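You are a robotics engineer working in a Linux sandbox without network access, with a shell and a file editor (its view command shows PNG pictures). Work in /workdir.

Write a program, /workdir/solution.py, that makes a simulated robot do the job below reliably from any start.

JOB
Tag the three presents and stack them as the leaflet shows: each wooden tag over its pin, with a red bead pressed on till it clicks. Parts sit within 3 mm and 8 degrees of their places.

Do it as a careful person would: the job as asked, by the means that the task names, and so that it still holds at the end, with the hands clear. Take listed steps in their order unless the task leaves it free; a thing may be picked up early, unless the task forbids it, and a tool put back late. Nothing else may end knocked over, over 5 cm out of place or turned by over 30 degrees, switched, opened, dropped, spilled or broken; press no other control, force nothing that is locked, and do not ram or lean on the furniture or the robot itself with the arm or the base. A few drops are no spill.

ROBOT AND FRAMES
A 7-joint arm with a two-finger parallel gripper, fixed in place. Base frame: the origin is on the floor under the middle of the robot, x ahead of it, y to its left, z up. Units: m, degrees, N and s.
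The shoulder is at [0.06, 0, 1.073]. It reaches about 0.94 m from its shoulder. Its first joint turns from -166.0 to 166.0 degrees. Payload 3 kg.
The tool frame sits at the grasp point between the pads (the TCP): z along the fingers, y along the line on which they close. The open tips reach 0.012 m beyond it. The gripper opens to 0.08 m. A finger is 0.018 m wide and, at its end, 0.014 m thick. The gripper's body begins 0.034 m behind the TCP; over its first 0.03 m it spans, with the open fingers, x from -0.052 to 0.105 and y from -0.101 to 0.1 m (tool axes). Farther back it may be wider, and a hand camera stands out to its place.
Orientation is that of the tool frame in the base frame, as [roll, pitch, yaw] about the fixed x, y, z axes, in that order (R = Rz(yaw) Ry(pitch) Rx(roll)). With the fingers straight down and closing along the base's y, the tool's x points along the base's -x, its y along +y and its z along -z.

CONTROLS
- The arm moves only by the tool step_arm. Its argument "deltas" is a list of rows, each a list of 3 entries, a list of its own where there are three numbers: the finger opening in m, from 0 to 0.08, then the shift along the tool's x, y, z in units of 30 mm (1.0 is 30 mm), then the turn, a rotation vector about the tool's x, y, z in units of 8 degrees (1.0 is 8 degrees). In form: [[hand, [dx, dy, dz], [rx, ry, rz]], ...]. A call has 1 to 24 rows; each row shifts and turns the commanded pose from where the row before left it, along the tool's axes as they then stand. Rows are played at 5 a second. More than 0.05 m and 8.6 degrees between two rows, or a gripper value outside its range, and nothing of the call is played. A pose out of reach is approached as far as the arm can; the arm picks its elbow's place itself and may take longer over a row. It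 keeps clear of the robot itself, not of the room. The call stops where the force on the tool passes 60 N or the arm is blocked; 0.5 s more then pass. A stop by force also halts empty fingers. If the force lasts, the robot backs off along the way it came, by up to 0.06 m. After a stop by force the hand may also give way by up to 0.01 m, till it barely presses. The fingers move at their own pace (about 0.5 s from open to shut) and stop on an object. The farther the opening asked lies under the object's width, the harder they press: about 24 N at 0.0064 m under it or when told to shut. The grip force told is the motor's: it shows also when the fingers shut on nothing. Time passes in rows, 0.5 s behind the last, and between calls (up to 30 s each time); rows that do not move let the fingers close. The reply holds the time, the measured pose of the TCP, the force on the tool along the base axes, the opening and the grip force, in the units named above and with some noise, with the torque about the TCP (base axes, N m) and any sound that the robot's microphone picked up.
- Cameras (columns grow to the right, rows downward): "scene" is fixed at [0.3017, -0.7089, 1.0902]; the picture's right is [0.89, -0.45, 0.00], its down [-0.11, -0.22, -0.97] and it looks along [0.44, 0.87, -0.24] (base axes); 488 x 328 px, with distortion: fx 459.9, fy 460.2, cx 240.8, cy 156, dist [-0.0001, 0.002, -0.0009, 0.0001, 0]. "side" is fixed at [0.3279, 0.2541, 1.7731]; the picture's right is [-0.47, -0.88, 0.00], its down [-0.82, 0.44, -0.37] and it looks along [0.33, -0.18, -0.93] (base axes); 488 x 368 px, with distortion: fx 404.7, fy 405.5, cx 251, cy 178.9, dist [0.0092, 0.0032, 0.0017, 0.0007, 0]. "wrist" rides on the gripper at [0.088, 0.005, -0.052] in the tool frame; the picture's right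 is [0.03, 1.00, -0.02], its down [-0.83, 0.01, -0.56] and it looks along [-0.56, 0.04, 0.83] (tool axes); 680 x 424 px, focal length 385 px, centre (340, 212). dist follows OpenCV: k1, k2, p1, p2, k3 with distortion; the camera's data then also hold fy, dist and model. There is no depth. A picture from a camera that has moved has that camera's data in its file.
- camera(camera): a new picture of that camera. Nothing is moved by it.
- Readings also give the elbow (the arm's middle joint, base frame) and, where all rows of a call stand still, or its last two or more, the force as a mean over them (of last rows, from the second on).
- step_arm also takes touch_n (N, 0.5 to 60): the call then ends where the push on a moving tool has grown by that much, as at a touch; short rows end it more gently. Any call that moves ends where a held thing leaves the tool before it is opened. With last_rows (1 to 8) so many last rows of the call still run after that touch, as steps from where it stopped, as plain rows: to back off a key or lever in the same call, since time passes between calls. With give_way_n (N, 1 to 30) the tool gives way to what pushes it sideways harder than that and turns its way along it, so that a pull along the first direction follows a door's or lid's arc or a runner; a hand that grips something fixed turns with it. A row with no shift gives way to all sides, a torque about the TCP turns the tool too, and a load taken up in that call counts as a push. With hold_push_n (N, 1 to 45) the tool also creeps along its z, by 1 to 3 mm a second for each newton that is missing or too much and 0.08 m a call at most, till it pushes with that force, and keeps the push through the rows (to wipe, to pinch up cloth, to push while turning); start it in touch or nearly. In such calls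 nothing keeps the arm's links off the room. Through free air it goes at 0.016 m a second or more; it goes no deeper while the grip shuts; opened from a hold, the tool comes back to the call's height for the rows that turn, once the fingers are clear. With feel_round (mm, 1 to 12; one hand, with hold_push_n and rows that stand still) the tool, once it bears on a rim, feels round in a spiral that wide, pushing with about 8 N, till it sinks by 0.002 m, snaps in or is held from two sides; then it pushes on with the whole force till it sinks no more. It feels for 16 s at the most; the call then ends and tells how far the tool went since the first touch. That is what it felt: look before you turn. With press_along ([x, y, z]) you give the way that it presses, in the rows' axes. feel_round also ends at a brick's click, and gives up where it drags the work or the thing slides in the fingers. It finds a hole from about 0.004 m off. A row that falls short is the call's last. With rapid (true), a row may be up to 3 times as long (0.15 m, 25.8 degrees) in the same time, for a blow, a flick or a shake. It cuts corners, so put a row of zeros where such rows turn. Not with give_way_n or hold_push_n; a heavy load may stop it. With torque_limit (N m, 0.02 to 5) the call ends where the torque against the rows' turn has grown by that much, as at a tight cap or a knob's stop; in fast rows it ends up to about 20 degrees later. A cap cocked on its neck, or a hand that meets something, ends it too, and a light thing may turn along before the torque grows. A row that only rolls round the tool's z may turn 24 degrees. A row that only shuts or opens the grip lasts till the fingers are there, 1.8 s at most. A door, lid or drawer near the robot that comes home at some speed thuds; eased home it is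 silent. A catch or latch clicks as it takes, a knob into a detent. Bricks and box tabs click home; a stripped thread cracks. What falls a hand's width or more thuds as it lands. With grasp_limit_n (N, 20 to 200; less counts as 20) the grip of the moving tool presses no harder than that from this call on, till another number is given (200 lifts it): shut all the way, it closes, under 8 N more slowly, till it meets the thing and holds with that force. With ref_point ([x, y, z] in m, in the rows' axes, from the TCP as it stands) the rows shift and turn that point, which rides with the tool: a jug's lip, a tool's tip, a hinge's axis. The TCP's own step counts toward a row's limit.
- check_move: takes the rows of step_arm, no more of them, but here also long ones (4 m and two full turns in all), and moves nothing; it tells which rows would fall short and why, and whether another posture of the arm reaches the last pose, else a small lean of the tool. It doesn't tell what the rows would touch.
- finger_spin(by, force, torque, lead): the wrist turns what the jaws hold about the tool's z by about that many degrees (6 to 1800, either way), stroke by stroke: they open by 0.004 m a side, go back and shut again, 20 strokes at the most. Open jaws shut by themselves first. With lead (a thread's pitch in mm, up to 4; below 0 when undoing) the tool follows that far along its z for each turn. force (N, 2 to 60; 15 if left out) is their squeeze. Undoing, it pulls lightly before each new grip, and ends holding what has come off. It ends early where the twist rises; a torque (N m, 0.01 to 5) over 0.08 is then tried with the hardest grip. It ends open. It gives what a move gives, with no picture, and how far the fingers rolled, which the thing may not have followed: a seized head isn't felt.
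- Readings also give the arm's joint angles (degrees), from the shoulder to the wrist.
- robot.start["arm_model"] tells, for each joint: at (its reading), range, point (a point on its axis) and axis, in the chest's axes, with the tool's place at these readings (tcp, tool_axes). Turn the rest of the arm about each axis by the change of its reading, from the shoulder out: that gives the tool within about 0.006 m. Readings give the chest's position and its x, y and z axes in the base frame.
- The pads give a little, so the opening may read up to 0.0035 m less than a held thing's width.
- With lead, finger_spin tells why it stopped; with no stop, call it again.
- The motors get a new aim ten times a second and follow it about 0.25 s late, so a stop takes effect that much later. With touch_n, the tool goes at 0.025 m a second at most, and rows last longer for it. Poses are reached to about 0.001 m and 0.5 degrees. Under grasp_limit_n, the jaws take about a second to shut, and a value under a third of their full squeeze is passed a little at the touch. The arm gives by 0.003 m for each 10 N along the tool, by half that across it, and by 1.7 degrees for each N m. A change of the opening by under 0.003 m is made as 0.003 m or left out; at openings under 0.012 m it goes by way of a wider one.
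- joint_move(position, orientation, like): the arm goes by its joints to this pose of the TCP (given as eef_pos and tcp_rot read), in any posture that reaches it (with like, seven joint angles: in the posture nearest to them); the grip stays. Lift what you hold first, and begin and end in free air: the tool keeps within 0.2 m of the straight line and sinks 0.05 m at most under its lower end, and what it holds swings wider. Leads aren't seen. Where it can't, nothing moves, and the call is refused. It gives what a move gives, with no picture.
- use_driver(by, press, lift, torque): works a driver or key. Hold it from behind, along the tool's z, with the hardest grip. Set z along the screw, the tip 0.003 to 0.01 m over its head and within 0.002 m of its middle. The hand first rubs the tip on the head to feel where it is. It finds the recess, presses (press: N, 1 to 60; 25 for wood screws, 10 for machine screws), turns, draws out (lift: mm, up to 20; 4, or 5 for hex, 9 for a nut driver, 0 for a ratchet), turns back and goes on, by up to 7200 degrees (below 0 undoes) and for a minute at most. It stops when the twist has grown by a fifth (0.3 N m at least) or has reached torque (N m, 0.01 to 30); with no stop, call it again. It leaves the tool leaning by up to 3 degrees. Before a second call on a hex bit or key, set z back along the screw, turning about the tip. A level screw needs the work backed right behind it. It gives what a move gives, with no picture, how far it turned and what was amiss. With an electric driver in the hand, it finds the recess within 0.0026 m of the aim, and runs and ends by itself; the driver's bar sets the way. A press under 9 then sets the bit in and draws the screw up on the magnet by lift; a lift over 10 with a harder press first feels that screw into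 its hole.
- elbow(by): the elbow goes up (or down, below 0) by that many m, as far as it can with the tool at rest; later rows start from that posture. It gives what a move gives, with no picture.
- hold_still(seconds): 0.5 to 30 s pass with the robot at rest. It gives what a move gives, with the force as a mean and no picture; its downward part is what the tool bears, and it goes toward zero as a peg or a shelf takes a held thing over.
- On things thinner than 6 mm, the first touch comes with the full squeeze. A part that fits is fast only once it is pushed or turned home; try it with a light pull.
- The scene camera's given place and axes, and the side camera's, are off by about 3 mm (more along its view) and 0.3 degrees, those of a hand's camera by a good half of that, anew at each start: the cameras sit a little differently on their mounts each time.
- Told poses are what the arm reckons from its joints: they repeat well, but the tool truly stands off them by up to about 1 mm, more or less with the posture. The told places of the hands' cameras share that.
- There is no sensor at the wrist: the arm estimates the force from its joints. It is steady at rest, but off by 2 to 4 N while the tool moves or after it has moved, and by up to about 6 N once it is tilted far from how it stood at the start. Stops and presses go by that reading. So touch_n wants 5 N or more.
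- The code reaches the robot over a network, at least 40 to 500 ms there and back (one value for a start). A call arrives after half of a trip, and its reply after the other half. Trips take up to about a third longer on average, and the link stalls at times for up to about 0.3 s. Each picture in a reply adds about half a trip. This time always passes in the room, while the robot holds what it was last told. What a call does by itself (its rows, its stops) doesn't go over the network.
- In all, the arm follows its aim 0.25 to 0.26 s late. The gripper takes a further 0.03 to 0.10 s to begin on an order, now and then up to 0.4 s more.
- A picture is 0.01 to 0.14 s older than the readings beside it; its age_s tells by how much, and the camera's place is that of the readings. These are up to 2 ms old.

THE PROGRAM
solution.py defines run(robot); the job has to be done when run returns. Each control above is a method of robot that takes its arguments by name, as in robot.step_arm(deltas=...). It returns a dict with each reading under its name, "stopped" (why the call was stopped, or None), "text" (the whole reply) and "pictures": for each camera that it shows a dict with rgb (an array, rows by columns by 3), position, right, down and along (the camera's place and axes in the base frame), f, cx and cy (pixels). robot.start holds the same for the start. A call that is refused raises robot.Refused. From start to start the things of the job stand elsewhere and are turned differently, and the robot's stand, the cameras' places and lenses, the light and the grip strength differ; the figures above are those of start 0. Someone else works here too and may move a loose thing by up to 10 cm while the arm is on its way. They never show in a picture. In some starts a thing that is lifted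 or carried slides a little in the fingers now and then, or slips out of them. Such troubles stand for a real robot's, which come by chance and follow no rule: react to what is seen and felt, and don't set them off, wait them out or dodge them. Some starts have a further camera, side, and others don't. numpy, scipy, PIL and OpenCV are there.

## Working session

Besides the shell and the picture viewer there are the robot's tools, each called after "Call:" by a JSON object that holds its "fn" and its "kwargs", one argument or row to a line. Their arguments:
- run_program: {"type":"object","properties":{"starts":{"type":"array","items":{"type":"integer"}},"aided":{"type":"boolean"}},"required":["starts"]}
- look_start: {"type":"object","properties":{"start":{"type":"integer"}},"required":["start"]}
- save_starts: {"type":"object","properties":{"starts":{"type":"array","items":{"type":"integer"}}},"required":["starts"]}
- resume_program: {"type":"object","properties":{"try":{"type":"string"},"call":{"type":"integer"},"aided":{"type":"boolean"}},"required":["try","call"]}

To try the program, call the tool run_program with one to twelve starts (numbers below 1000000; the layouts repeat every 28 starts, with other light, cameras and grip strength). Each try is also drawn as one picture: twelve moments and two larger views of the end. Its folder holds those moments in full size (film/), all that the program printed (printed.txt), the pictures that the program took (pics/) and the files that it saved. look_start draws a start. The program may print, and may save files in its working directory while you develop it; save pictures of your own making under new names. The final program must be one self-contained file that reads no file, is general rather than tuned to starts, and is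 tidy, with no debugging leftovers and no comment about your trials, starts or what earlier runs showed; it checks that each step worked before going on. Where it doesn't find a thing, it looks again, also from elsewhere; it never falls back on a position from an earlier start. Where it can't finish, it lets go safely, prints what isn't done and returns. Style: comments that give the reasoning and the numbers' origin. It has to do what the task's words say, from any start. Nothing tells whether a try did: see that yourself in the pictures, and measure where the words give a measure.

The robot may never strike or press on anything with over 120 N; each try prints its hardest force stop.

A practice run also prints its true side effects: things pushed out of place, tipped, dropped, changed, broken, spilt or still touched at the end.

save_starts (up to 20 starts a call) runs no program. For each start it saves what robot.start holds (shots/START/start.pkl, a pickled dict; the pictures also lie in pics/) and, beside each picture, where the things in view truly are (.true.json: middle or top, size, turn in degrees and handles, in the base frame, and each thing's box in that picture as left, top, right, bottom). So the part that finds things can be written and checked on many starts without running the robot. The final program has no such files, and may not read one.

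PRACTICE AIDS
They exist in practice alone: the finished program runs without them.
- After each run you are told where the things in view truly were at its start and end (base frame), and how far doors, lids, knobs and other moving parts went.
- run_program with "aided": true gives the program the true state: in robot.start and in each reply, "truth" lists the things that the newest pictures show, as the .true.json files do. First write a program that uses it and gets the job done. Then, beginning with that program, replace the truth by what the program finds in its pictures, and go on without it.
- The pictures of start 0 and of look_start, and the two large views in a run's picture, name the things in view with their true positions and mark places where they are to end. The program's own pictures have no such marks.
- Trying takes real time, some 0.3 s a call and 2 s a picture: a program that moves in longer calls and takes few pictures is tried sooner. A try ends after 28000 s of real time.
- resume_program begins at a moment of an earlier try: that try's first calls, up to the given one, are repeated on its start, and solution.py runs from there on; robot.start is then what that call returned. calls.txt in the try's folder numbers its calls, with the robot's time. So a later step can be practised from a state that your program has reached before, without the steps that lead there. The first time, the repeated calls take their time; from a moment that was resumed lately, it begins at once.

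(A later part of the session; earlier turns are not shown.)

```bash
cd /workdir/dev; cat p/30_vision.py
```

```text
# ---------------------------------------------------------------- the parts

class Part:
    """A thing of the job: the edges by which it is known, and where it was last seen.

    Its measures are nominal mm, of which each is `mm` metres long in this kit.
    An edge sample has a point, a tangent and a direction across the edge. If it
    is `signed`, the colour mix `channel` falls in that direction; else any
    contrast will do. `faces` are the two normals that decide whether it shows.
    """
    base = None                 # the part that it is to sit on
    seat = np.zeros(3)          # where on that
    placed = False              # whether it has been seen there,
    clicked = False             # and whether it is fast there
    tumbled = False             # whether it may lie any way up, for all that its outline shows
    SLACK = 20, 20, 20, 10, 10, 10      # how freely a fit may shift (mm) and turn it
    SURE_SCORE = 0.85           # from this share of matched edges on, no better fit is sought
    MIN_COUNT = 20              # so many edge samples show that it is where it was expected
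    CANDIDATES = 4              # how many likely places a search examines
    PLAIN = False               # whether `channel` falls across all its edges, seen blurred
    DROP = 0                    # from how high it may be let go when it is turned over
    OTHER_RESTS = []            # the turns from upright with which it may lie after a fall
    TURNS = [(0, 0, 0)]         # the ways in which it may be turned when it is put in place

    def __init__(self, name, low, high, channel):
        self.name = name
        self.low, self.high = np.array(low, float), np.array(high, float)
        self.channel = np.array(channel, np.float32)
        self.mm = 0.96 * MM     # kits come a few percent under nominal; this is measured later
        self.frame = None
        self.samples = []

    def add_edge(self, a, b, across, faces, signed, spacing, radius=0.0):
        count = max(1, round(norm(b - a) / spacing))
        for share in (np.arange(count) + 0.5) / count:
            self.samples.append((a + (b - a) * share, unit(b - a), across, *faces, signed, radius))

    def add_loop(self, corners, spacing):
        corners = np.c_[corners, np.zeros(len(corners))]
        for a, b in zip(corners, np.roll(corners, -1, 0)):
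            self.add_edge(a, b, unit(np.cross(b - a, UP)), (UP, UP), True, spacing)

    def finish(self, inset, outset):
        (self.points, self.tangents, self.across, self.face_a, self.face_b,
         self.signed, self.radius) = (np.array(column) for column in zip(*self.samples))
        self.patches = -inset, outset       # how far across its edges colours are sampled

    def edges(self, eye):
        """Point, tangent, way across and signedness of the edges seen from `eye`."""
        sight = unit(eye - self.points)
        a, b = (sight * self.face_a).sum(1), (sight * self.face_b).sum(1)
        # Marks need a face that isn't seen edge-on; a rounded edge counts only as outline.
        shown = np.where(self.signed, a > 0.25, a * b < 0)
        out = unit(np.cross(self.tangents, sight))
        out *= np.sign((out * self.across).sum(1))[:, None]
        points = self.points + out * self.radius[:, None]
        return points[shown], self.tangents[shown], self.across[shown], self.signed[shown]

    @staticmethod
    def likeness(profile):
        """A weight for each place in the lines of colours that are sampled across its edges."""
        return 1

    def at(self, points):
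        return apply(self.frame, np.asarray(points) * self.mm)

    def middle(self):
        return self.at((self.low + self.high) / 2)

    def body(self):
        return Block(self.frame, self.low * self.mm, self.high * self.mm)

    def blocks(self):
        return [self.body()]

    def righting(self, grasps, most=180):
        """The grasps that can leave it tilted by `most` or less, with that tilt in their cost."""
        tilts = [tilt_of(self.set_down(grasp.held)) for grasp in grasps]
        return [grasp._replace(cost=grasp.cost + tilt / 8)
                for grasp, tilt in zip(grasps, tilts) if tilt <= most]

    def set_down(self, held):
        """The least tilt, over an edge of its foot, at which a hand that has it clears the ground."""
        corners = Block(np.eye(4), self.low * self.mm, self.high * self.mm).surface(1)
        for lean in range(0, 95, 5):
            turn = rot(-unit(lean_of(held)) * lean)
            if lies_low(turn @ held[:3, :3]):       # the 20 cm wide palm then has to lie level
                jaws = turn @ held[:3, 1]
                turn = rot(turn_between(jaws, jaws * (1, 1, 0))) @ turn
            edge = min(corners, key=lambda corner: turn[2] @ corner)
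            tilt = pose(edge, turn) @ pose(-edge)
            tool = tilt @ held
            drop = max(0, edge[2] + 3 * MM - apply(tool, HAND_POINTS)[:, 2].min())
            # A low hand is eased by 25 degrees, from which every part still falls upright.
            if (drop <= self.DROP and lean >= 25 and tool[2, 2] < 0.05) if lies_low(tool) else not drop:
                break
        return shifted(tilt, UP * drop)

    def goal(self, turn=(0, 0, 0)):
        return self.base.frame @ pose(self.seat * self.mm, rot(turn))

    def goals(self):
        return [self.goal(turn) for turn in self.TURNS]

    def error(self, point=(0, 0, 0)):
        """How far a point of it is from its goal: sideways, in height, and the part's angle."""
        shift = apply(inv(self.goal()), self.at(point)) - np.multiply(point, self.mm)
        return np.array([norm(shift[:2]), abs(shift[2]), apart(self.goal(), self.frame)[1]])

    def in_place(self, lenience=1.0):
        return all(self.error((self.low + self.high) / 2) < np.array(self.TOLERANCE) * lenience)


class Present(Part):
    """A box with a pin where its two ribbons cross; its origin is the middle of its top."""
    HEIGHT, ROUNDING, PIN_HEIGHT, RIBBON = 45.0, 2.2, 12.6, 7.6
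    STEP, YAWS, MIN_SCORE = 2.2 * MM, range(0, 360, 4), 0.62
    TOLERANCE = 1.6 * MM, 2 * MM, 2.5
    OTHER_RESTS = [(0, 90, 0), (0, -90, 0), (90, 0, 0), (-90, 0, 0)]

    def __init__(self, name, size, pin, channel, colours_fit):
        half = np.array([size[0], size[1], self.HEIGHT]) / 2
        middle = -UP * half[2]
        super().__init__(name, middle - half, middle + half, channel)
        self.pin = np.array([*pin, 0.0])
        self.colours_fit = colours_fit
        axes = np.eye(3)
        for i, j, si, sj in itertools.product(range(3), range(3), (-1, 1), (-1, 1)):
            if i == j:
                continue
            k = 3 - i - j
            face, side, run = si * axes[i], sj * axes[j], axes[k] * (half[k] - 2)
            if i < j:
                core = middle + face * (half[i] - self.ROUNDING) + side * (half[j] - self.ROUNDING)
                self.add_edge(core - run, core + run, unit(face + side), (face, side),
                              False, 3.0, self.ROUNDING)
            if j < 2 and face[2] >= 0:
                ribbon = self.RIBBON if i == 2 else self.RIBBON - 0.5
                line = middle + face * (half[i] + 0.1) + axes[j] * pin[j] + side * ribbon / 2
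                stretches = [(-run, run)]
                if i == 2:
                    gap = self.RIBBON / 2 + 1
                    stretches = [(-run, axes[k] * (pin[k] - gap)), (axes[k] * (pin[k] + gap), run)]
                for a, b in stretches:
                    self.add_edge(line + a, line + b, side, (face, face), True, 2.0)
        for side in np.array([(0.8, 0.6, 0), (-0.8, -0.6, 0)]):
            self.add_edge(self.pin + 2 * UP, self.pin + 10 * UP, side, (UP, -UP), False, 2.0, 1.4)
        self.finish(4, 5)

    def blocks(self):
        low, high = self.pin - (2, 2, 0), self.pin + (2, 2, self.PIN_HEIGHT)
        return [self.body(), Block(self.frame, low * self.mm, high * self.mm)]

    def grasps(self):
        # With the tips 20 mm deep, the shanks stay above a neighbour of the same height.
        return [grasp for along in (0, -20, 20, -40, 40)
                for grasp in grasps_at(np.array([0, along, -20]) * MM, 2 * self.high[0] * self.mm,
                                       (-90, 90), (10, 20, 30, 40), abs(along) / 25, rolls=(7, 14))]

    def pin_grasps(self, height=1.5, width=3, pitches=(15, 25, 35, 45)):
        return list(grasps_at(self.pin * self.mm + UP * height * MM, width * self.mm,
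                              range(0, 360, 15), pitches, 8.0, kind="pin"))

    def relay_grasps(self):
        """The grasps with which it can at least be laid elsewhere."""
        grasps = self.grasps() + self.pin_grasps()
        if tilt_of(self.frame) > 45:
            # From square across its pin, the hand rights a present that lies on its side.
            # Taken by top and bottom, it at least comes to lie where the pin is free.
            grasps += self.pin_grasps(3, pitches=(60, 75, 90))
            for side, along in itertools.product((-1, 1), (0, -30, 30)):
                middle = np.array([side * self.high[0], along, -self.HEIGHT / 2]) * self.mm
                grasps += moved(pose(middle, rot((0, side * 90, 0))),
                                grasps_at(-UP * 15 * MM, self.HEIGHT * self.mm, (-90, 90), (20, 40), 20))
        return grasps


class Tag(Part):
    """A flat cut-out; its origin is the middle of its hole, on the upper face."""
    THICKNESS = 3.1
    PLAIN = True
    OTHER_RESTS, DROP = [(0, 180, 0)], 35 * MM
    STEP, YAWS, MIN_SCORE, SURE_SCORE = 1.1 * MM, range(0, 360, 4), 0.72, 0.95
    TOLERANCE = 1.9 * MM, 2 * MM, 4.5       # the hole has 1 mm of play round the pin,
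    # with which it also goes on a little askew.
    TURNS = [(0, 0, 0), (5, 0, 0), (-5, 0, 0), (0, 3, 0), (0, -3, 0), (0, 6, 0), (0, -6, 0)]

    def __init__(self, name, outlines, handles):
        loops = [np.array(loop.split(), float).reshape(-1, 2) / 10 for loop in outlines.split(";")]
        super().__init__(name, [*loops[0].min(0), -self.THICKNESS], [*loops[0].max(0), 0],
                         (1.0, 0.0, -0.6))
        self.outline, self.handles = loops[0], handles
        self.bead = None        # the one that is to keep it on its pin
        for loop in loops:
            self.add_loop(loop, 1.0)
        self.finish(0.8, 1.5)

    def edges(self, eye):
        # The cut sides are burnt black, so a side that faces the eye is always darker than
        # the top. Behind the other edges there may be anything.
        points = self.points - UP * self.THICKNESS * (eye[2] < 0)
        return points, self.tangents, self.across, (unit(eye - points) * self.across).sum(1) > 0.1

    def section(self, y):
        """Middle and width, in m, of what the 18 mm wide pads meet at a `y` of its outline."""
        x = self.outline[np.abs(self.outline[:, 1] - y) < 9.5, 0]
        middle = np.array([(x.min() + x.max()) / 2, y, -self.THICKNESS])
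        return middle * self.mm, np.ptp(x) * self.mm

    def grasps(self):
        # The camera goes on the hole's side, so that it sees hole and pin together.
        grasps = []
        for rank, (point, width) in enumerate(map(self.section, self.handles)):
            grasps += grasps_at(point - UP * 3 * MM, width, (-90,), (10, 20, 30), rank / 5,
                                shifts=(2, 4, 6))
            grasps += grasps_at(point + UP * 0.6 * MM, width, (-90,), (5, 10), 3 + rank / 5,
                                kind="flat")
        return grasps

    def relay_grasps(self):
        # A tag that lies on its face is taken by one end and stood on the other, past the
        # upright, so that it falls on its back.
        grasps, face_down = [], tilt_of(self.frame) > 90
        for point, width in map(self.section, self.handles):
            handle = pose(point + UP * self.THICKNESS * self.mm * face_down,
                          rot((0, 180 * face_down, 0)))
            grasps += moved(handle, grasps_at(UP * 0.6 * MM, width, (-90, 90), (10, 15), 3,
                                              shifts=(4,), kind="flat"))
        return self.righting(grasps, 83)

    def straddles(self):
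        """Ways to set the fingers loosely round it, best as far as can be from its hole."""
        return [grasp for y in (self.low[1] + 1, self.low[1] - 3, -40)
                for point, width in [self.section(y)]
                for grasp in grasps_at(point + UP * 0.6 * MM, width, (-90, 90), (10, 20),
                                       abs(y - self.low[1]) / 20, kind="flat")]

    def touches(self):
        """Ways to put the shut fingertips on it, best on its middle."""
        middle = (self.low + self.high) / 2
        return moved(inv(self.frame), [
            touch._replace(opening=0.0) for along in (0, -12, 12, -24, 24)
            for touch in grasps_at(self.at(middle + (0, along, 0)) + UP * 2 * MM, 0.0,
                                   range(0, 360, 20), (20, 40), abs(along) / 12)])

    @staticmethod
    def colours_fit(wood, _):
        return wood[0] > 1.1 * wood[2]


class Nutcracker(Tag):
    """Its outline is the same from behind, but the slot in its right shoulder is 0.65 mm higher."""
    OTHER_RESTS = []

    def check_face(self, view, blocks):
        eye, heights = apply(inv(self.frame), view.camera[:3, 3]), np.arange(-31.2, -27.3, 0.2)
        points = self.at([(x, y, -self.THICKNESS * (eye[2] < 0))
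                          for x in (-11.5, -10.5, -9.5, 9.5, 10.5, 11.5) for y in heights])
        if norm(eye) < min(0.25, 2 * abs(eye[2])) and view.shows(points, blocks).all():
            red = view.colours(view.project(points))[:, 0].reshape(2, 3, -1).mean(1)
            dark = np.maximum((red.max(1) + red.min(1))[:, None] / 2 - red, 1e-6)
            left, right = dark @ heights / dark.sum(1)
            if 0.3 < left - right < 1:
                self.frame = self.frame @ pose(-UP * self.THICKNESS * self.mm, rot((0, 180, 0)))


class Bead(Part):
    """A ball with a flat, bored foot; its origin is the ball's centre."""
    RADIUS, FOOT = 9.0, 7.2
    PLAIN = True
    PITCHES = -25, -15, 0, 15, 30, 40   # a hand that leans farther at it meets the ground
    CLICK_WAY = 1.5             # it slides freely on its pin but for this last stretch
    STEP, YAWS, MIN_SCORE, SURE_SCORE = 1.8 * MM, [0], 0.62, 0.9
    MIN_COUNT, CANDIDATES = 12, 12      # the fingers leave a short arc, and much else is round
    TOLERANCE = 4 * MM, 3 * MM, 360     # if not on its pin, it lies a radius or more away
    TURNS = [(0, 0, yaw) for yaw in range(0, 360, 30)]
    SLACK = 20, 20, 1, 0.001, 0.001, 0.001      # its outline tells little of its distance

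    def __init__(self):
        r = self.RADIUS
        super().__init__("red bead", (-r, -r, -self.FOOT), (r, r, r), (0.3, -1.0, 0.0))
        angles = np.linspace(0, 2 * np.pi, 60, endpoint=False)
        self.circle = np.c_[np.cos(angles), np.sin(angles), 0 * angles]
        self.patches = -3, 6
        self.refused = False    # whether it has just failed to go over its pin

    def edges(self, eye):
        sight = unit(eye)
        first = unit(np.cross(sight, (0.6, 0.8, 0.0)))
        out = self.circle @ np.array([first, np.cross(sight, first), sight])
        sine = self.RADIUS / norm(eye)
        rim = self.RADIUS * (out * np.sqrt(max(1 - sine ** 2, 0)) + sight * sine)
        return rim, np.cross(sight, out), out, np.zeros(len(out), bool)

    @staticmethod
    def likeness(profile):
        # It may be lighter or darker than what is behind it, but it is always redder. The cap
        # on the ratio keeps its own shading from counting.
        redness = np.log(np.minimum((profile[..., 0] + 7) / (profile[..., 1] + 7), 2.85))
        return -35 * ndimage.gaussian_filter1d(redness, 1.4, axis=1, order=1, mode="nearest") - 0.5

    def grasps(self):
        # With the tips higher over its foot, the hand clears what lies beside it.
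        return [grasp for height in (2, 4, 5.5)
                for grasp in grasps_at(UP * (height * MM - self.FOOT * self.mm),
                                       2 * self.RADIUS * self.mm, range(0, 360, 15), (15, 30, 40),
                                       height - 2)]

    def relay_grasps(self):
        # A tipped bead is taken with the hand leaning one way and left with it leaning the other.
        grasps, width = [], 2 * self.RADIUS * self.mm
        for heading, pitch, shift in itertools.product(range(0, 360, 7), self.PITCHES, (0, -5, 5)):
            held = (inv(self.frame) @ hand_pose(self.frame[:3, 3], heading)
                    @ pose(rotation=rot((0, pitch, 0))) @ pose((shift * MM, 0, 2.5 * MM - TIP)))
            cost = abs(pitch) / 30 + abs(shift)
            grasps += [Grasp(cost, held, held, width, width + 20 * MM, "sides"),
                       Grasp(cost + 1, held, held, width, width + 9 * MM, "sides")]
        return self.righting(grasps)

    def set_down(self, held):
        turns = [FINGERS_DOWN @ rot((0, pitch, 0)) @ held[:3, :3].T for pitch in self.PITCHES]
        return pose(UP * (self.RADIUS - self.FOOT) * self.mm, min(turns, key=tilt_of))

    @staticmethod
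    def colours_fit(ball, _):
        return ball[0] > 1.65 * ball[1]


class Board(Part):
    """The grey work board, darker than the table; its origin is the middle of its top."""
    STEP, YAWS = 6 * MM, range(-90, 90, 2)
    # What stands on it, as middle (x, y), size (x, y) and height, from pictures of the kit:
    # three blocks for the tags and three studs for the beads.
    FITTINGS = ((336, 60, 18, 50, 8), (251, 60, 12, 50, 8), (176.5, 60, 18, 50, 8),
                (321, -65, 4, 4, 6), (255, -65, 4, 4, 6), (190, -65, 4, 4, 6))

    def __init__(self):
        super().__init__("board", (-380, -145, -9), (380, 145, 0), (-0.5, -0.3, -0.2))
        self.add_loop(np.array([(-1, -1), (1, -1), (1, 1), (-1, 1)]) * self.high[:2], 6.0)
        self.finish(15, 15)

    def fittings(self):
        return [Block(self.frame @ pose(np.array([x, y, 0]) * self.mm),
                      *np.array([(-a / 2, -b / 2, 0), (a / 2, b / 2, height)]) * self.mm)
                for x, y, a, b, height in self.FITTINGS]


def make_kit():
    """The parts, with their sizes and places as the leaflet's view from above shows them."""
    brown = Present("brown present", (250, 150), (-78, 18), (0.7, -1.0, 0.3),
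                    lambda ribbon, paper: ribbon[0] > 1.4 * ribbon[1] and paper[0] > paper[2])
    green = Present("green present", (54, 130), (0, 44), (0.4, 0.3, 0.3),
                    lambda ribbon, paper: ribbon[0] > 1.3 * paper[0] and paper[1] > paper[0])
    starry = Present("starry present", (54, 115), (0, 37), (-0.4, -0.3, -0.3),
                     lambda ribbon, paper: paper[0] > 1.3 * ribbon[0] and ribbon[1] > ribbon[0])
    for present, x in ((green, 3), (starry, 90)):
        present.base, present.seat = brown, np.array([x, 0, Present.HEIGHT])
    # A tag's handles lie where its sides are near parallel and have no notch to catch a pad.
    tags = [Tag("reindeer tag", REINDEER_OUTLINE, (-41, -36, -46)),
            Nutcracker("nutcracker tag", NUTCRACKER_OUTLINE, (-40, -32, -48, -13)),
            Tag("candy cane tag", CANDY_OUTLINE, (-15, -12))]
    presents = [brown, green, starry]
    beads = [Bead() for _ in presents]
    for present, tag, bead in zip(presents, tags, beads):
        tag.base, tag.seat, tag.bead = present, present.pin + UP * Tag.THICKNESS, bead
        bead.base, bead.seat = present, tag.seat + UP * Bead.FOOT
    return presents, tags, beads
```

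```bash
cd /workdir/dev; cat p/10_geom.py p/15_hand.py; head -12 p/20_outlines.py | cut -c1-130; cat p/50_arm.py; cat mk.sh mkd.sh dbg.py
```

```text
import collections
import contextlib
import itertools

import cv2
import numpy as np
from scipy import fft, ndimage
from scipy.spatial.transform import Rotation

MM = 0.001
UP = np.array([0.0, 0.0, 1.0])


# ---------------------------------------------------------------- geometry
# Poses are 4 x 4 matrices; lengths are in m and angles in degrees.

def pose(position=(0, 0, 0), rotation=None):
    result = np.eye(4)
    result[:3, 3] = position
    if rotation is not None:
        result[:3, :3] = rotation
    return result


def rot(vector):
    """The matrix of a rotation vector given in degrees."""
    return cv2.Rodrigues(np.radians(np.asarray(vector, float)))[0]


def rot_vector(matrix):
    return Rotation.from_matrix(matrix[:3, :3]).as_rotvec(degrees=True)


def inv(frame):
    return pose(-frame[:3, :3].T @ frame[:3, 3], frame[:3, :3].T)


def apply(frame, points):
    return np.asarray(points) @ frame[:3, :3].T + frame[:3, 3]


def shifted(frame, shift):
    return pose(frame[:3, 3] + shift, frame[:3, :3])


def level_pose(position, yaw):
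    return pose(position, rot(UP * yaw))


def yaw_of(frame):
    return np.degrees(np.arctan2(frame[1, 0] - frame[0, 1], frame[0, 0] + frame[1, 1]))


def tilt_of(frame):
    return np.degrees(np.arccos(np.clip(frame[2, 2], -1, 1)))


def turn_between(a, b):
    """The rotation vector of the shortest turn from one direction to another."""
    axis = np.cross(a, b)
    return unit(axis) * np.degrees(np.arctan2(norm(axis), a @ b))


def levelled(frame):
    """The pose turned just so far that one of its axes stands plumb."""
    highest = max([*frame[:3, :3].T, *-frame[:3, :3].T], key=lambda axis: axis[2])
    return pose(frame[:3, 3], rot(turn_between(highest, UP)) @ frame[:3, :3])


def wrap(angle):
    return (angle + 180) % 360 - 180


def norm(vectors):
    return np.linalg.norm(vectors, axis=-1)


def unit(vectors):
    return vectors / np.maximum(norm(vectors), 1e-12)[..., None]


def apart(a, b):
    """Distance and angle between two poses."""
    return norm(a[:3, 3] - b[:3, 3]), norm(rot_vector(inv(a) @ b))


class Block:
    """A box in space: it stands for a thing that hides others or may be hit."""

    def __init__(self, frame, low, high):
        low, high = np.minimum(low, high), np.maximum(low, high)
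        self.frame = frame @ pose((low + high) / 2)
        self.half = (high - low) / 2
        # The upright box round it is what the hand has to stay above.
        x, y, _ = max(frame[:3, :3].T * self.half[:, None], key=lambda edge: norm(edge[:2]))
        self.upright = inv(level_pose(self.frame[:3, 3], np.degrees(np.arctan2(y, x))))
        self.extent = np.abs(self.upright[:3, :3] @ frame[:3, :3]) @ self.half
        self.top = self.frame[2, 3] + self.extent[2]

    def beside(self, points):
        """How far outside the points lie as seen from above (below 0: inside)."""
        return (np.abs(apply(self.upright, points)) - self.extent)[..., :2].max(-1)

    def hides(self, eye, points):
        local = inv(self.frame)
        start = apply(local, eye)
        ray = apply(local, points) - start + 1e-12
        a, b = (-self.half - start) / ray, (self.half - start) / ray
        enter, leave = np.minimum(a, b).max(-1), np.maximum(a, b).min(-1)
        return (enter < leave) & (enter < 1) & (leave > 0)

    def surface(self, spacing):
        ticks = [np.linspace(-1, 1, int(np.ceil(2 * half / spacing)) + 1) for half in self.half]
        grid = np.stack(np.meshgrid(*ticks), -1).reshape(-1, 3)
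        return apply(self.frame, grid[np.abs(grid).max(1) == 1] * self.half)


def clearance(points, blocks, margin):
    """How far the points could sink till they meet a block, each widened by `margin`."""
    return min((points[block.beside(points) < margin, 2].min(initial=np.inf) - block.top
                for block in blocks), default=np.inf)


# ---------------------------------------------------------------- the hand

SHOULDER = np.array([0.06, 0.0, 1.073])
FINGERS_DOWN = np.diag([-1.0, 1.0, -1.0])
TIP = 12 * MM               # how far the fingertips reach beyond the TCP
WIDE = 0.08

# Boxes in the tool frame, in mm, from the robot's data and from pictures of the hand:
# palm, housing, rear box, camera with its bracket, and flange.
HAND_BOXES = (((-22, -101, -50), (22, 101, -34)), ((-31, -101, -100), (31, 101, -50)),
              ((-52, -16, -100), (-28, 16, -45)), ((60, -22, -100), (112, 22, -45)),
              ((-50, -50, -250), (50, 50, -100)))
HAND_POINTS = np.vstack([Block(np.eye(4), *np.array(box) * MM).surface(10 * MM)
                         for box in HAND_BOXES])
# A finger, from its pad's face: the tip, and the shank that slants outward above it.
FINGER_BOXES = (((-9, 0, -8), (9, 14, 12)), ((-11, 0, -16), (11, 21, -9)),
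                ((-11, 0, -34), (11, 26, -16)))


def finger_blocks(tool, opening, grow=0):
    grown = np.array(FINGER_BOXES) + np.array([[-1, -0.3, -1], [1, 1, 1]]) * grow
    return [Block(tool @ pose((0, side * opening / 2, 0)), *box * (1, side, 1) * MM)
            for side in (-1, 1) for box in grown]


FINGER_POINTS = np.vstack([Block(np.eye(4), *np.array(box) * MM).surface(5 * MM)
                           for box in FINGER_BOXES])


def finger_points(opening):
    one = FINGER_POINTS + (0, opening / 2, 0)
    return np.vstack([one, one * (1, -1, 1)])


def azimuth(point):
    return np.degrees(np.arctan2(point[1] - SHOULDER[1], point[0] - SHOULDER[0]))


def radius_of(point):
    return norm((point - SHOULDER)[..., :2])


def outward(point):
    return unit((point - SHOULDER) * (1, 1, 0))


def polar(angle, radius, height):
    return SHOULDER * (1, 1, 0) + rot(UP * angle) @ (radius, 0, height)


def hand_pose(position, heading, lean=(0, 0, 0)):
    """Fingers down and the camera looking toward `heading`, then turned by `lean`."""
    return pose(position, rot(lean) @ rot(UP * heading) @ FINGERS_DOWN)


def lean_of(tool):
    return turn_between(-UP, tool[:3, 2])


TWIST_MIDDLE = 45           # the last joint's range is 164 degrees to each side of this


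def twist_of(tool, near=TWIST_MIDDLE):
    """The hand's heading against the arm's direction, counted within 180 degrees of `near`."""
    heading = yaw_of(rot(-lean_of(tool)) @ tool[:3, :3] @ FINGERS_DOWN)
    return near + wrap(heading - azimuth(tool[:3, 3]) - near)


def wrist_of(tool):
    """The wrist's centre: by the arm model, 207 mm behind the TCP and 88 mm off its axis."""
    axis = tool[:3, 2]
    flange = tool[:3, 3] - 0.207 * axis
    away = flange - SHOULDER
    return flange - 0.088 * unit(away - axis * (away @ axis))


def spare_reach(tool):
    """What is left of the 719 mm from the shoulder to the wrist of the stretched arm."""
    return 0.719 - norm(wrist_of(tool) - SHOULDER)


def lies_low(tool):
    """Whether the hand leans by over 50 degrees, so that the wrist comes down to the table."""
    return tool[2, 2] > -0.63


def can_lean(tool):
    """A low hand has to point to the arm's left, where the forearm's bulge comes uppermost."""
    left = np.cross(UP, outward(tool[:3, 3]))
    return not lies_low(tool) or (tool[:3, 2] @ left > 0.75 and tool[2, 2] < 0.05)


# `pose` is the tool in the part's frame before the fingers shut, `held` the same once they have
# pushed the part to their middle. `kind` is "sides", "pin", or "flat" for a tag with no room
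# under its edges.
Grasp = collections.namedtuple("Grasp", "cost pose held width opening kind")


def both_ways(values):
    return sorted({0, *values, *np.negative(values)})


def moved(frame, grasps):
    return [grasp._replace(pose=frame @ grasp.pose, held=frame @ grasp.held) for grasp in grasps]


def grasps_at(point, width, headings, pitches, cost=0.0, rolls=(), shifts=(), kind="sides"):
    """Ways to grip with the fingers' lowest corner at `point`. Upright, centred and wide open is
    best; leaning gains reach, and a narrow opening or a shift (mm) avoids a neighbour."""
    for heading, pitch in itertools.product(headings, both_ways(pitches)):
        slant = np.radians(abs(pitch))
        upright = hand_pose(point + UP * (TIP * np.cos(slant) + 9 * MM * np.sin(slant)), heading)
        # Only near their lowest corner do leaning tips catch a flat thing's edge.
        ahead = np.sign(pitch) * (6 * MM - TIP * slant) if kind == "flat" else 0
        pitched = upright @ pose((ahead, 0, 0), rot((0, pitch, 0)))
        yield Grasp(cost + abs(pitch) / 12 + 1, pitched, pitched, width, width + 9 * MM, kind)
        for roll, shift in itertools.product(both_ways(rolls), both_ways(shifts)):
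            held = pitched @ pose(rotation=rot((roll, 0, 0)))
            yield Grasp(cost + abs(pitch) / 12 + abs(roll) / 4 + abs(shift) / 6,
                        held @ pose((0, shift * MM, 0)), held, width, width + 20 * MM, kind)


# ---------------------------------------------------------------- the tags' outlines
# Traced from close pictures, upright as on the leaflet: x y pairs in 0.1 mm from the middle of
# the hole. The outer loop comes first, then the cut-outs; the wood is always on the left.

REINDEER_OUTLINE = """
    43 -538 55 -536 70 -528 95 -503 106 -481 119 -432 119 -406 116 -384 104 -353 102 -336 101
    -316 110 -263 111 -233 104 -204 96 -157 96 -125 100 -116 107 -110 135 -103 151 -93 162 -83
    180 -53 189 -10 188 -2 179 -3 126 -16 111 -23 80 -44 67 -42 64 -35 122 -5 196 30 244 59 267
    80 279 97 293 128 295 167 290 193 279 225 269 232 260 229 262 217 277 187 277 162 274 137
    268 120 261 111 254 109 249 115 252 138 250 156 240 195 219 229 210 239 202 240 196 236 196
    228 211 212 223 187 229 164 232 148 232 122 228 98 220 80 210 73 207 73 204 77 201 113 182
    165 165 188 157 189 152 185 153 178 166 156 178 120 185 87 183 68 179 56 170 45 163 42 155
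# ---------------------------------------------------------------- the arm

class Arm:
    """Moves to absolute poses. The robot's rows add to its last aim, so that is tracked."""

    def __init__(self, robot):
        self.robot = robot
        self.optics = Optics()
        self.opening = WIDE
        self.clicks = 0
        self.read(robot.start)
        self.aim = self.tool
        first = View(robot.start["pictures"]["wrist"], self.tool, WIDE, self.optics)
        self.mount = inv(self.tool) @ first.told

    def read(self, reply):
        self.tool = pose(reply["eef_pos"],
                         Rotation.from_euler("xyz", reply["tcp_rot"], degrees=True).as_matrix())
        self.joints = reply["joint angles"]
        self.width = reply["gripper_width"]
        self.force = np.array(reply.get("mean force", reply["force"]))
        self.clicks += any(word in str(reply.get("heard")) for word in ("snap", "click"))

    def move(self, *targets, stride=0.04, rest=0, **options):
        """Go straight through the poses, `stride` m a row; tells why it stopped, if it did."""
        rows = []
        for target in targets:
            start = self.aim
            way, turn = target[:3, 3] - start[:3, 3], rot_vector(inv(start) @ target)
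            count = int(max(norm(way) / stride, norm(turn) / 8)) + 1
            for k in range(count):
                step = way / count @ start[:3, :3] @ rot(turn * k / count)
                rows.append([self.opening, (step / 0.03).tolist(), (turn / count / 8).tolist()])
            self.aim = target
        rows += [[self.opening, [0, 0, 0], [0, 0, 0]]] * rest
        for first in range(0, len(rows), 24):
            reply = self.robot.step_arm(deltas=rows[first:first + 24], **options)
            self.read(reply)
            if reply["stopped"]:
                self.aim = self.tool
                return reply["stopped"]
        return None

    def rise(self, height):
        return self.move(shifted(self.aim, UP * height), stride=0.015)

    def sink(self, depth, stride=4 * MM, force=8):
        """Go down till `depth` or a touch. The force reading drifts by up to 4 N on the way."""
        return self.move(shifted(self.aim, -UP * depth), stride=stride, touch_n=force)

    def settle(self, target, aside, point=(0, 0, 0), above=1.5 * MM):
        """Bring a point of the tool frame to within `aside` and `above` of where it is at `target`.

        The joints stick until they are about 1 mm off, so each correction takes a new run-up.
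        """
        run_up = 2.5 * MM * (UP + np.cross(UP, outward(target[:3, 3])))
        self.aim, aim = self.tool, target
        for step in range(6):
            stopped = self.move(*[shifted(aim, run_up)] * 2, aim, stride=0.01, rest=1)
            error = apply(target, point) - apply(self.tool, point)
            trace("settle", step, error * 1e3)
            if stopped or max(norm(error[:2]) - aside, abs(error[2]) - above) < step * 0.06 * MM:
                break
            aim = shifted(aim, 0.8 * error)
        self.aim = self.tool
        return stopped

    def lift_elbow(self):
        """Over many moves the elbow wanders to one side, which costs reach and steadiness."""
        if abs(self.joints[2]) > 20 and abs(twist_of(self.tool) - TWIST_MIDDLE) < 145:
            self.read(self.robot.elbow(by=0.2))
            self.aim = self.tool

    def grip(self, opening):
        self.opening = float(np.clip(opening, 0, WIDE))
        self.move(rest=2)

    def look(self):
        picture = self.robot.camera(camera="wrist")["pictures"]["wrist"]
        return View(picture, self.tool, self.width, self.optics)

    def sweep(self, target):
        """Poses on an arc round the base to `target`; the hand never turns across its stop."""
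        now = twist_of(self.tool, -self.joints[6])
        then = twist_of(target, now)
        # Swinging the elbow lets the hand go some degrees past 180 from the middle of its
        # range, which saves a whole turn for a small correction.
        if abs(then - now) > 25 or abs(then - TWIST_MIDDLE) > 188:
            then = twist_of(target)
        start, end = ([azimuth(tool[:3, 3]), radius_of(tool[:3, 3]), tool[2, 3], twist,
                       *lean_of(tool)] for tool, twist in ((self.tool, now), (target, then)))
        change = np.subtract(end, start)
        way = norm([np.radians(change[0]) * max(start[1], end[1]), *change[1:3]])
        turn = norm([change[0] + change[3], *change[4:]])
        count = int(max(way / 0.036, turn / 7.5)) + 2
        return [hand_pose(polar(*k[:3]), k[0] + k[3], k[4:]) for k in np.linspace(start, end, count)]

    def view_pose(self, point, distance, heading):
        """An upright pose with `point` in the middle of what the fingers leave of the picture."""
        tool = hand_pose((0, 0, 0), heading)
        tool = shifted(tool, point - apply(tool @ self.mount, np.array([0, -0.08, 1]) * distance))
        while spare_reach(tool) < 0.02 and radius_of(tool[:3, 3]) > 0.5:
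            tool = shifted(tool, -0.01 * outward(tool[:3, 3]))
        return shifted(tool, outward(tool[:3, 3]) * max(0, 0.33 - radius_of(tool[:3, 3])))


#!/bin/sh
cd /workdir/dev; cat p/*.py dbg.py > ../solution.py; python3 -m py_compile ../solution.py
#!/bin/sh
cd /workdir/dev; cat p/*.py dbg.py drop.py hset.py > ../solution.py; echo "$1" >> ../solution.py; python3 -m py_compile ../solution.py


import pickle,traceback,time
np.set_printoptions(suppress=True,precision=2,linewidth=200)
PICS=[]
LOG=open('log.txt','w',buffering=1)
def log(*a): LOG.write(" ".join(map(str,a))+"\n")
def show(F): return f'{np.round(F[:3,3]*1e3,1)} yaw {yaw_of(F):.1f} tilt {tilt_of(F):.1f}'
def trace(*a): log(*[show(x) if isinstance(x,np.ndarray) and x.shape==(4,4) else round(float(x),3) if isinstance(x,float) else x for x in a])
def desc(p,g): return 'None' if g is None else f"{g.cost:.1f}{g.kind[0]} y{g.held[1,3]/p.mm:.0f} sh{norm((g.pose-g.held)[:3,3])*1e3:.0f} L{np.int32(np.round(lean_of(g.pose)[:2]))} tw{twist_of(p.frame@g.pose):.0f}"
class Spy:
    def __init__(s,r): s.r=r;s.start=r.start;s.Refused=r.Refused;s.n=0;s.last=r.start
    def __getattr__(s,name):
        def call(**k):
            o=getattr(s.r,name)(**k);s.n+=1
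            if name=='camera':
                PICS.append(dict(name=str(s.n),pic={a:b for a,b in o['pictures'][k['camera']].items() if a!='rgb'},png=cv2.imencode('.png',np.asarray(o['pictures'][k['camera']]['rgb']))[1] if KEEP else None,p=np.array(s.last['eef_pos']),R=Rotation.from_euler('xyz',s.last['tcp_rot'],degrees=True).as_matrix(),w=s.last['gripper_width'],truth=o.get('truth'),
                   state=[(p.frame,p.placed) for p in JOB[0].scene.parts],mm=JOB[0].scene.brown.mm,corr=JOB[0].arm.optics.correction,board=JOB[0].scene.board.frame))
                log(f'   #{s.n} pic {len(PICS)-1}')
                for t in o.get('truth') or []:
                    key=(t['name'],tuple(t.get('centre',())),t.get('yaw'),t.get('tilt'))
                    if key not in SEEN and any(w in t['name'] for w in ('present',' tag','bead')): SEEN.add(key);log('      TRUTH',*key)
            elif 'eef_pos' in o:
                s.last=o;ex={a:b for a,b in o.items() if a not in ('stopped','text','t','eef_pos','tcp_rot','force','moment','gripper_width','grasp_force','joint angles','elbow','chest position','chest axes','truth','pictures','mean force') and 'joints allow' not in a}
                log(f"   #{s.n} {o['t']} {name[:5]} n={len(k.get('deltas',[]))}",{a:b for a,b in k.items() if a!='deltas'} or '',np.array(o['eef_pos'])*1e3,'F',o.get('mean force',o['force']),'w',round(o['gripper_width']*1e3,1),'q',[round(x) for x in o['joint angles']],(o['stopped'] or '')[:110],ex or '')
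            return o
        return call
KEEP=False;SEEN=set();JOB=[];_run=run;_init=Job.__init__
def _i(s,r): JOB.append(s);_init(s,r)
Job.__init__=_i
def run(robot):
    r=Spy(robot)
    try: _run(r)
    except Exception: log(traceback.format_exc());print(traceback.format_exc()[-400:])
    finally: pickle.dump(PICS,open('pics.pkl','wb'));print('t',r.last['t'],'calls',r.n,'pics',len(PICS),'cpu %.0f'%time.process_time())
import sys
COV=set()
def _line(code,line):
    if code.co_filename==_init.__code__.co_filename: COV.add(line)
    return sys.monitoring.DISABLE
_run2=run
def run(robot):
    try:
        sys.monitoring.use_tool_id(3,'cov');sys.monitoring.register_callback(3,sys.monitoring.events.LINE,_line);sys.monitoring.set_events(3,sys.monitoring.events.LINE)
    except Exception as e: log('nocov',e)
    try: _run2(robot)
    finally: open('cov.txt','w').write(' '.join(map(str,sorted(COV))))
```

```bash
cd /workdir/dev; cat p/40_view.py; cat flp.py; cat fq.sh ev.sh ll.sh; ls /workdir; ls /workdir/runs 2>/dev/null | tail -8
```

```text
# ---------------------------------------------------------------- pictures

GAMMA = 2.2


class Optics:
    """What holds for all wrist pictures of one run."""

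    def __init__(self):
        self.correction = np.eye(4)     # from the camera's told pose to its true one


class View:
    """A picture of the wrist camera, with where camera and fingers were."""

    def __init__(self, picture, tool, opening, optics):
        self.rgb = np.asarray(picture["rgb"])
        axes = np.c_[picture["right"], picture["down"], picture["along"]]
        self.told = pose(picture["position"], Rotation.from_matrix(axes).as_matrix())
        self.f = float(picture["f"])
        self.centre = np.array([picture["cx"], picture["cy"]]) - 0.5    # as a pixel index
        self.size = np.array(self.rgb.shape[1::-1])
        self.tool, self.optics = tool, optics
        self.arm_error = np.zeros(3)
        self.in_the_way = finger_blocks(tool, opening, grow=3)

    @property
    def camera(self):
        return shifted(self.told @ self.optics.correction, self.arm_error)

    def project(self, points):
        local = apply(inv(self.camera), points)
        return self.f * local[..., :2] / np.maximum(local[..., 2:], 1e-4) + self.centre

    def shows(self, points, blocks=()):
        pixels, eye = self.project(points), self.camera[:3, 3]
        shown = ((pixels > 4) & (pixels < self.size - 5)).all(-1)
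        for block in (*self.in_the_way, *blocks):
            shown &= ~block.hides(eye, points)
        return shown

    def colours(self, pixels):
        rows_columns = np.moveaxis(pixels[..., ::-1], -1, 0)
        planes = [ndimage.map_coordinates(self.rgb[..., k], rows_columns, np.float32,
                                          order=1, mode="nearest") for k in range(3)]
        return np.stack(planes, -1)


def match_edges(view, part, frame, reach, blocks):
    """Look for each of the part's edges within `reach` pixels across it.

    Gives, for all edges in sight: where they are in space, how many pixels they move
    for each m of shift, how far off they were found, if they were, and which of the
    part's axes they run along.
    """
    camera = view.camera
    points, tangents, across, signed = part.edges(apply(inv(frame), camera[:3, 3]) / part.mm)
    points = apply(frame, points * part.mm)
    shown = view.shows(points, blocks)
    points, signed, axis = points[shown], signed[shown], np.abs(tangents[shown]).argmax(1)
    tangents, across = tangents[shown] @ frame[:3, :3].T, across[shown] @ frame[:3, :3].T
    pixels = view.project(points)
    along = unit(view.project(points + tangents * 1e-4) - pixels)
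    normal = along[:, ::-1] * (1, -1)
    normal *= np.sign((normal * (view.project(points + across * 1e-4) - pixels)).sum(1))[:, None]

    steps = np.arange(-reach - 2.0, reach + 2.01, 0.5)
    line = pixels[:, None] + normal[:, None] * steps[:, None]
    profile = sum(view.colours(line + along[:, None] * k) for k in (-1, 0, 1)) / 3
    # Blur mixes light, not grey values: with the gamma left in, edges shift to their dark side.
    grey = profile.max(1).mean(1)[:, None] + 3
    light = (profile / grey[..., None]) ** GAMMA * grey[..., None] / GAMMA
    slope = 2 * ndimage.gaussian_filter1d(light, 1.4, axis=1, order=1, mode="nearest")
    strength = np.where(signed[:, None], -slope @ part.channel, norm(slope) / np.sqrt(3))
    strength *= part.likeness(profile)
    before, middle, after = strength[:, :-2], strength[:, 1:-1], strength[:, 2:]
    # The threshold lies over the grain and over the soft shadows of the hand.
    floor = 1.0 + 0.01 * grey
    peaks = np.where((middle >= before) & (middle > after) & (middle > floor), middle, 0)
    merit = np.sqrt(peaks) * np.exp(-0.5 * (steps[1:-1] / reach) ** 2)
    best = np.arange(len(points)), merit.argmax(1)
    bend = np.minimum(before[best] - 2 * middle[best] + after[best], -1e-6)
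    offset = steps[1:-1][best[1]] + 0.25 * (before[best] - after[best]) / bend
    found = merit[best] > 0

    local = apply(inv(camera), points)
    pull = np.c_[normal, -(normal * local[:, :2]).sum(1) / local[:, 2]] * view.f / local[:, 2:]
    telling = found | (grey[:, 0] > 25)         # in black shadow, a missing edge says nothing
    return [each[telling] for each in
            (points, pull @ camera[:3, :3].T, np.where(found, offset, 0), found, axis)]


class Fit:
    """A fitted pose, from `seen` edge samples along each axis of which `matched` match."""

    def __init__(self, frame, matched, seen):
        self.frame, self.count = frame, seen.sum()
        self.evidence = 3 * matched.sum() - 2 * seen.sum()      # a miss counts as two matches
        # A box that has slid along itself still matches its long edges: the worst axis counts.
        self.score = min((matched / np.maximum(seen, 1))[seen >= min(12, seen.max())])


def fit_part(views, part, frame, slack, reaches=(8, 5, 3, 2, 2), blocks=(), calibrate=False):
    """Fit a part's pose to its edges in the views, by robust Gauss-Newton steps.

    `slack` tells how far the pose may differ from `frame` (three shifts in mm and
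    three turns in degrees, base axes). With `calibrate`, the camera's mounting and
    the part's size are fitted too, and each view may be off by the arm's own error.
    """
    optics, prior = views[0].optics, frame
    spread = np.r_[np.array(slack[:3]) * MM, slack[3:]]
    if calibrate:
        # The robot's data: mounting off by 2 mm (more along the view) and 0.2 degrees;
        # tool poses off by up to 1 mm, though much alike nearby. Sizes differ by some percent.
        spread = np.r_[spread, 0.05, np.array([2, 2, 3]) * MM, [0.2] * 3,
                       [0.15 * MM] * 3 * len(views)]
    counts = []
    for reach in reaches:
        normal, gradient = np.diag(spread ** -2.0), np.zeros(len(spread))
        gradient[:6] = np.r_[prior[:3, 3] - frame[:3, 3], rot_vector(prior @ inv(frame))]
        if calibrate:
            gradient[7:] = -np.r_[optics.correction[:3, 3], rot_vector(optics.correction),
                                  np.ravel([view.arm_error for view in views])]
        gradient /= spread ** 2
        matched, seen = np.zeros(3), np.zeros(3)
        for k, view in enumerate(views):
            points, pull, offset, found, axis = match_edges(view, part, frame, reach, blocks)
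            arm = points - frame[:3, 3]
            rows = np.zeros((len(points), len(spread)))
            rows[:, :6] = np.c_[pull, np.radians(np.cross(arm, pull))]
            if calibrate:
                axes, eye = view.camera[:3, :3], view.camera[:3, 3]
                rows[:, 6:13] = np.c_[(pull * arm).sum(1), -pull @ axes,
                                      -np.radians(np.cross(points - eye, pull)) @ axes]
                rows[:, 13 + 3 * k:16 + 3 * k] = -pull
            weight = found / (1 + (offset / (0.3 * reach + 0.3)) ** 2) ** 2
            normal += rows.T @ (rows * weight[:, None])
            gradient += rows.T @ (offset * weight)
            close = np.abs(offset) < 1.1 + 0.4 * MM * norm(pull)    # grain, and the model's error
            matched += np.bincount(axis, found & close, 3)
            seen += np.bincount(axis, minlength=3)
        counts.append(seen)
        step = np.linalg.solve(normal, gradient)
        frame = pose(frame[:3, 3] + step[:3], rot(step[3:6]) @ frame[:3, :3])
        if calibrate:
            part.mm *= 1 + step[6]
            optics.correction = optics.correction @ pose(step[7:10], rot(step[10:13]))
            for view, shift in zip(views, step[13:].reshape(-1, 3)):
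                view.arm_error = view.arm_error + shift
    # A pose mustn't get rid of its misses by sinking out of sight.
    return Fit(frame, matched, seen if seen.sum() > counts[0].sum() / 3 else counts[0])


def pattern_colours(view, part, frame, blocks):
    """The colours on the two sides of the part's signed edges; None if those are hidden."""
    marks, _, across, signed = part.edges(apply(inv(frame), view.camera[:3, 3]) / part.mm)
    patches = [apply(frame, (marks + across * offset)[signed | part.PLAIN] * part.mm)
               for offset in part.patches]
    sides = [view.colours(view.project(points))[view.shows(points, blocks)] for points in patches]
    return [np.median(side, 0) for side in sides] if min(map(len, sides)) >= 8 else None


def darkest_spot(view, bead, blocks):
    """The bead's turn that best explains a dark spot as its bore, and how bright that spot is
    against the flat round it. Opposite sides are averaged, so that shading cancels."""
    tips = [-axis * tilt for axis in bead.circle for tilt in range(66, 181, 6)]
    axes = Rotation.from_rotvec(tips, degrees=True).as_matrix()
    centre = bead.frame[:3, 3]
    spot, flat = (centre + (radius * bead.circle[::2] - UP * bead.FOOT) * bead.mm @ axes
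                  for radius in (1.2, 3.6))
    shown = view.shows(flat, blocks).all(1) & (axes[:, 2] @ unit(centre - view.camera[:3, 3]) > 0.4)
    spot, flat = (np.log(view.colours(view.project(points))[..., 0] + 2) for points in (spot, flat))
    share = np.exp(shown * (spot.mean(1) - flat.reshape(-1, 2, 5, 3).mean((1, 3)).min(1)))
    trace("bore", share.min(), norm(tips[share.argmin()]))
    return axes[share.argmin()].T, share.min()


def edge_field(picture, channel, blur):
    """Which way a colour mix falls at each pixel, as x + iy; of length near 1 at any clear
    edge, so that shadows and exposure don't count."""
    mix = picture @ channel / (ndimage.gaussian_filter(picture.mean(2), 2 * blur) + 15)
    slope = blur * (ndimage.gaussian_filter(mix, blur, order=(0, 1))
                    + 1j * ndimage.gaussian_filter(mix, blur, order=(1, 0)))
    return -slope / (np.abs(slope) + 0.03)


def poses_near(view, part, frame):
    """The poses within about 15 mm and 25 degrees of `frame` that best suit the picture.

    Matching each edge to its nearest goes wrong on a fretted outline from 2 mm off. So poses
    are drawn at random round the best so far, ever closer, in an ever sharper picture.
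    """
    points, tangents, across, signed = part.edges(apply(inv(frame), view.camera[:3, 3]) / part.mm)
    chosen = np.flatnonzero(view.shows(apply(frame, points * part.mm)))
    if len(chosen) < 10:
        return []
    chosen = chosen[::len(chosen) // 120 + 1]
    signed = signed[chosen] | part.PLAIN
    marks = apply(frame, np.array([points, points + tangents, points + across])[:, chosen] * part.mm)
    here, ahead, beyond = view.project(marks) @ (1, 1j)
    quarter_turn = 1j * np.sign(((beyond - here) * np.conj(ahead - here)).imag)
    centre = marks[0].mean(0)
    pixel = norm(centre - view.camera[:3, 3]) / view.f
    random, best = np.random.default_rng(0), np.zeros((1, 6))
    for stage, blur in enumerate(np.array([3, 2, 1.5, 1.2, 1, 0.7, 0.5]) * MM):
        spread = np.minimum(part.SLACK, np.repeat((7, 12), 3)) * np.repeat((MM, 1), 3) * 0.6 ** stage
        changes = np.vstack([best, random.choice(best, 2000) + random.normal(0, spread, (2000, 6))])
        turns = Rotation.from_rotvec(-changes[:, 3:], degrees=True).as_matrix()
        here, ahead = view.project((marks[:2, None] - centre) @ turns + centre + changes[:, None, :3])
        column, row = np.moveaxis(np.clip(np.rint(here), 0, view.size - 1).astype(int), -1, 0)
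        agreement = (edge_field(view.rgb, part.channel, max(0.8, blur / pixel))[row, column]
                     * np.conj(unit(ahead - here) @ (1, 1j) * quarter_turn)).real
        score = np.where(signed, agreement, np.abs(agreement)).mean(1)
        best = changes[np.argsort(-score)[:30]]
    return [pose(centre + change[:3], rot(change[3:])) @ pose(-centre) @ frame for change in best[:3]]


def search_part(views, part, ground, reach, blocks=(), rest=(0, 0, 0)):
    """The likeliest poses of a part that lies on a plane, within `reach` (x, y) of its origin.

    The pictures are redrawn as seen from above and correlated with the part's edges.
    Several views agree only on what does lie in the plane, not on the leaflet's drawings.
    """
    lying = pose(rotation=rot(rest))
    lying[2, 3] = -apply(lying, [part.low, part.high])[:, 2].min() * part.mm
    marks, _, across, signed = part.edges(lying[2, :3] * 1e4)
    marks, signed = apply(lying, marks * part.mm), signed | part.PLAIN
    across = unit(across @ lying[:2, :3].T) @ (1, 1j)
    height, marks = np.median(marks[:, 2]), marks[:, :2] @ (1, 1j) / part.STEP
    sizes = [fft.next_fast_len(int(2 * (r / part.STEP + np.abs(marks).max())) + 2) for r in reach]
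    x, y = np.meshgrid(*((np.arange(size) - size // 2) * part.STEP for size in sizes))
    points = apply(ground, np.stack([x, y, np.full_like(x, height)], -1))
    field, cover = 0, 0
    for view in views:
        valid = cv2.resize(view.shows(points[::4, ::4], blocks).astype(np.uint8), sizes)
        field += valid * edge_field(view.colours(view.project(points)), part.channel, 1)
        cover += valid
    field = (field / np.maximum(cover, 1)).astype(np.complex64)
    # Squared, a direction loses its sign. Unsigned edges help out where signed ones are few.
    kinds = [(signed, 1)] + [(~signed, 2)] * int(signed.mean() < 0.45)
    spectra = [fft.fft2(field ** power) for _, power in kinds]
    best, best_yaw = np.zeros(x.shape, np.float32), np.zeros(x.shape)
    for yaw in part.YAWS:
        turn, product = np.exp(1j * np.radians(yaw)), 0
        for (chosen, power), spectrum in zip(kinds, spectra):
            cells = np.round(marks[chosen] * turn)
            pattern = np.zeros(x.shape, np.complex64)
            np.add.at(pattern, (cells.imag.astype(int), cells.real.astype(int)),
                      (across[chosen] * turn) ** power)
            product += spectrum * np.conj(fft.fft2(pattern))
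        score = fft.ifft2(product).real / len(marks)
        best_yaw[score > best] = yaw
        best = np.maximum(best, score)
    best *= (np.abs(x) <= reach[0]) & (np.abs(y) <= reach[1])
    peaks = np.argwhere((best == ndimage.maximum_filter(best, 7)) & (best > 0.05))
    peaks = sorted(map(tuple, peaks), key=lambda cell: -best[cell])[:part.CANDIDATES]
    return [ground @ level_pose((x[cell], y[cell], 0), best_yaw[cell]) @ lying for cell in peaks]




_tr=Job.transfer;FLIPPED=set()
def _t(s,part):
    if isinstance(part,Tag) and part.name not in FLIPPED and s.scene.parts.index(part) in FLIP:
        FLIPPED.add(part.name);F=pose(-UP*part.THICKNESS*part.mm,rot((0,180,0)))
        G=[g for pt,w in map(part.section,part.handles) for g in grasps_at(pt-UP*3*MM,w,(-90,90),(15,),shifts=(3,6)) if tilt_of(part.set_down(F@g.held))<=83]
        s.locate(part,azimuth(part.middle()));g=s.scene.best_grasp(part,G)
        log('note FLIP',part.name,desc(part,g))
        if g:
            s.take(part,g);s.hold=F@s.hold;s.check(None);s.put_aside();s.fallen=part;raise Setback('harness slipped')
    return _tr(s,part)
Job.transfer=_t
#!/bin/sh
for d in ../runs/$1_*; do echo "== $d"; grep -n -E "^(note|SETBACK|relay|VERIFY.*(tag|False)|Giving|Done|Trace)" $d/log.txt | sed -e 's/note aside \([a-z]*\) [a-z ]*\([0-9]*\).*/A\2/' -e 's/relay \([a-z]*\).*None tilt \([0-9]*\).*/R-\1\2/' -e 's/relay \([a-z]*\).* tilt \([0-9]*\).*/R\1\2/' -e 's/note slide.*/slide/' -e 's/note FLIP \([a-z]*\)[a-z ]*\(....\).*/\nFLIP \1 \2/' -e 's/VERIFY \([a-z]*\)[a-z ]*\(.\).*/V\1\2/' -e 's/SETBACK harness slipped/h/' -e 's/SETBACK the/!/' | cut -c1-70 | tr '\n' ' '; echo; done
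#!/bin/sh
grep -n -E "^(note|SETBACK|relay|pull|board|grasp|VERIFY|bore|Giving|Done|Trace)" ../runs/$1/log.txt | sed -e 's/np.float64//g' -e 's/np.int64//g' -e 's/^\([0-9]*:board\) \[.*\] \[/\1 [/' | cut -c1-${2:-110}
#!/bin/sh
sed -n "$2,$3p" ../runs/$1/log.txt | grep -v -e " fit " -e elbow | sed -e 's/q \[[^]]*\] *//' -e "s/{'touch_n': \([0-9]*\)}/T\1/" -e 's/  */ /g' | cut -c1-${4:-120}
__pycache__
dev
pics
runs
shots
solution.py
start0
v
040_start223
041_start223
042_start208
042_start210
042_start222
042_start224
042_start228
042_start231
```

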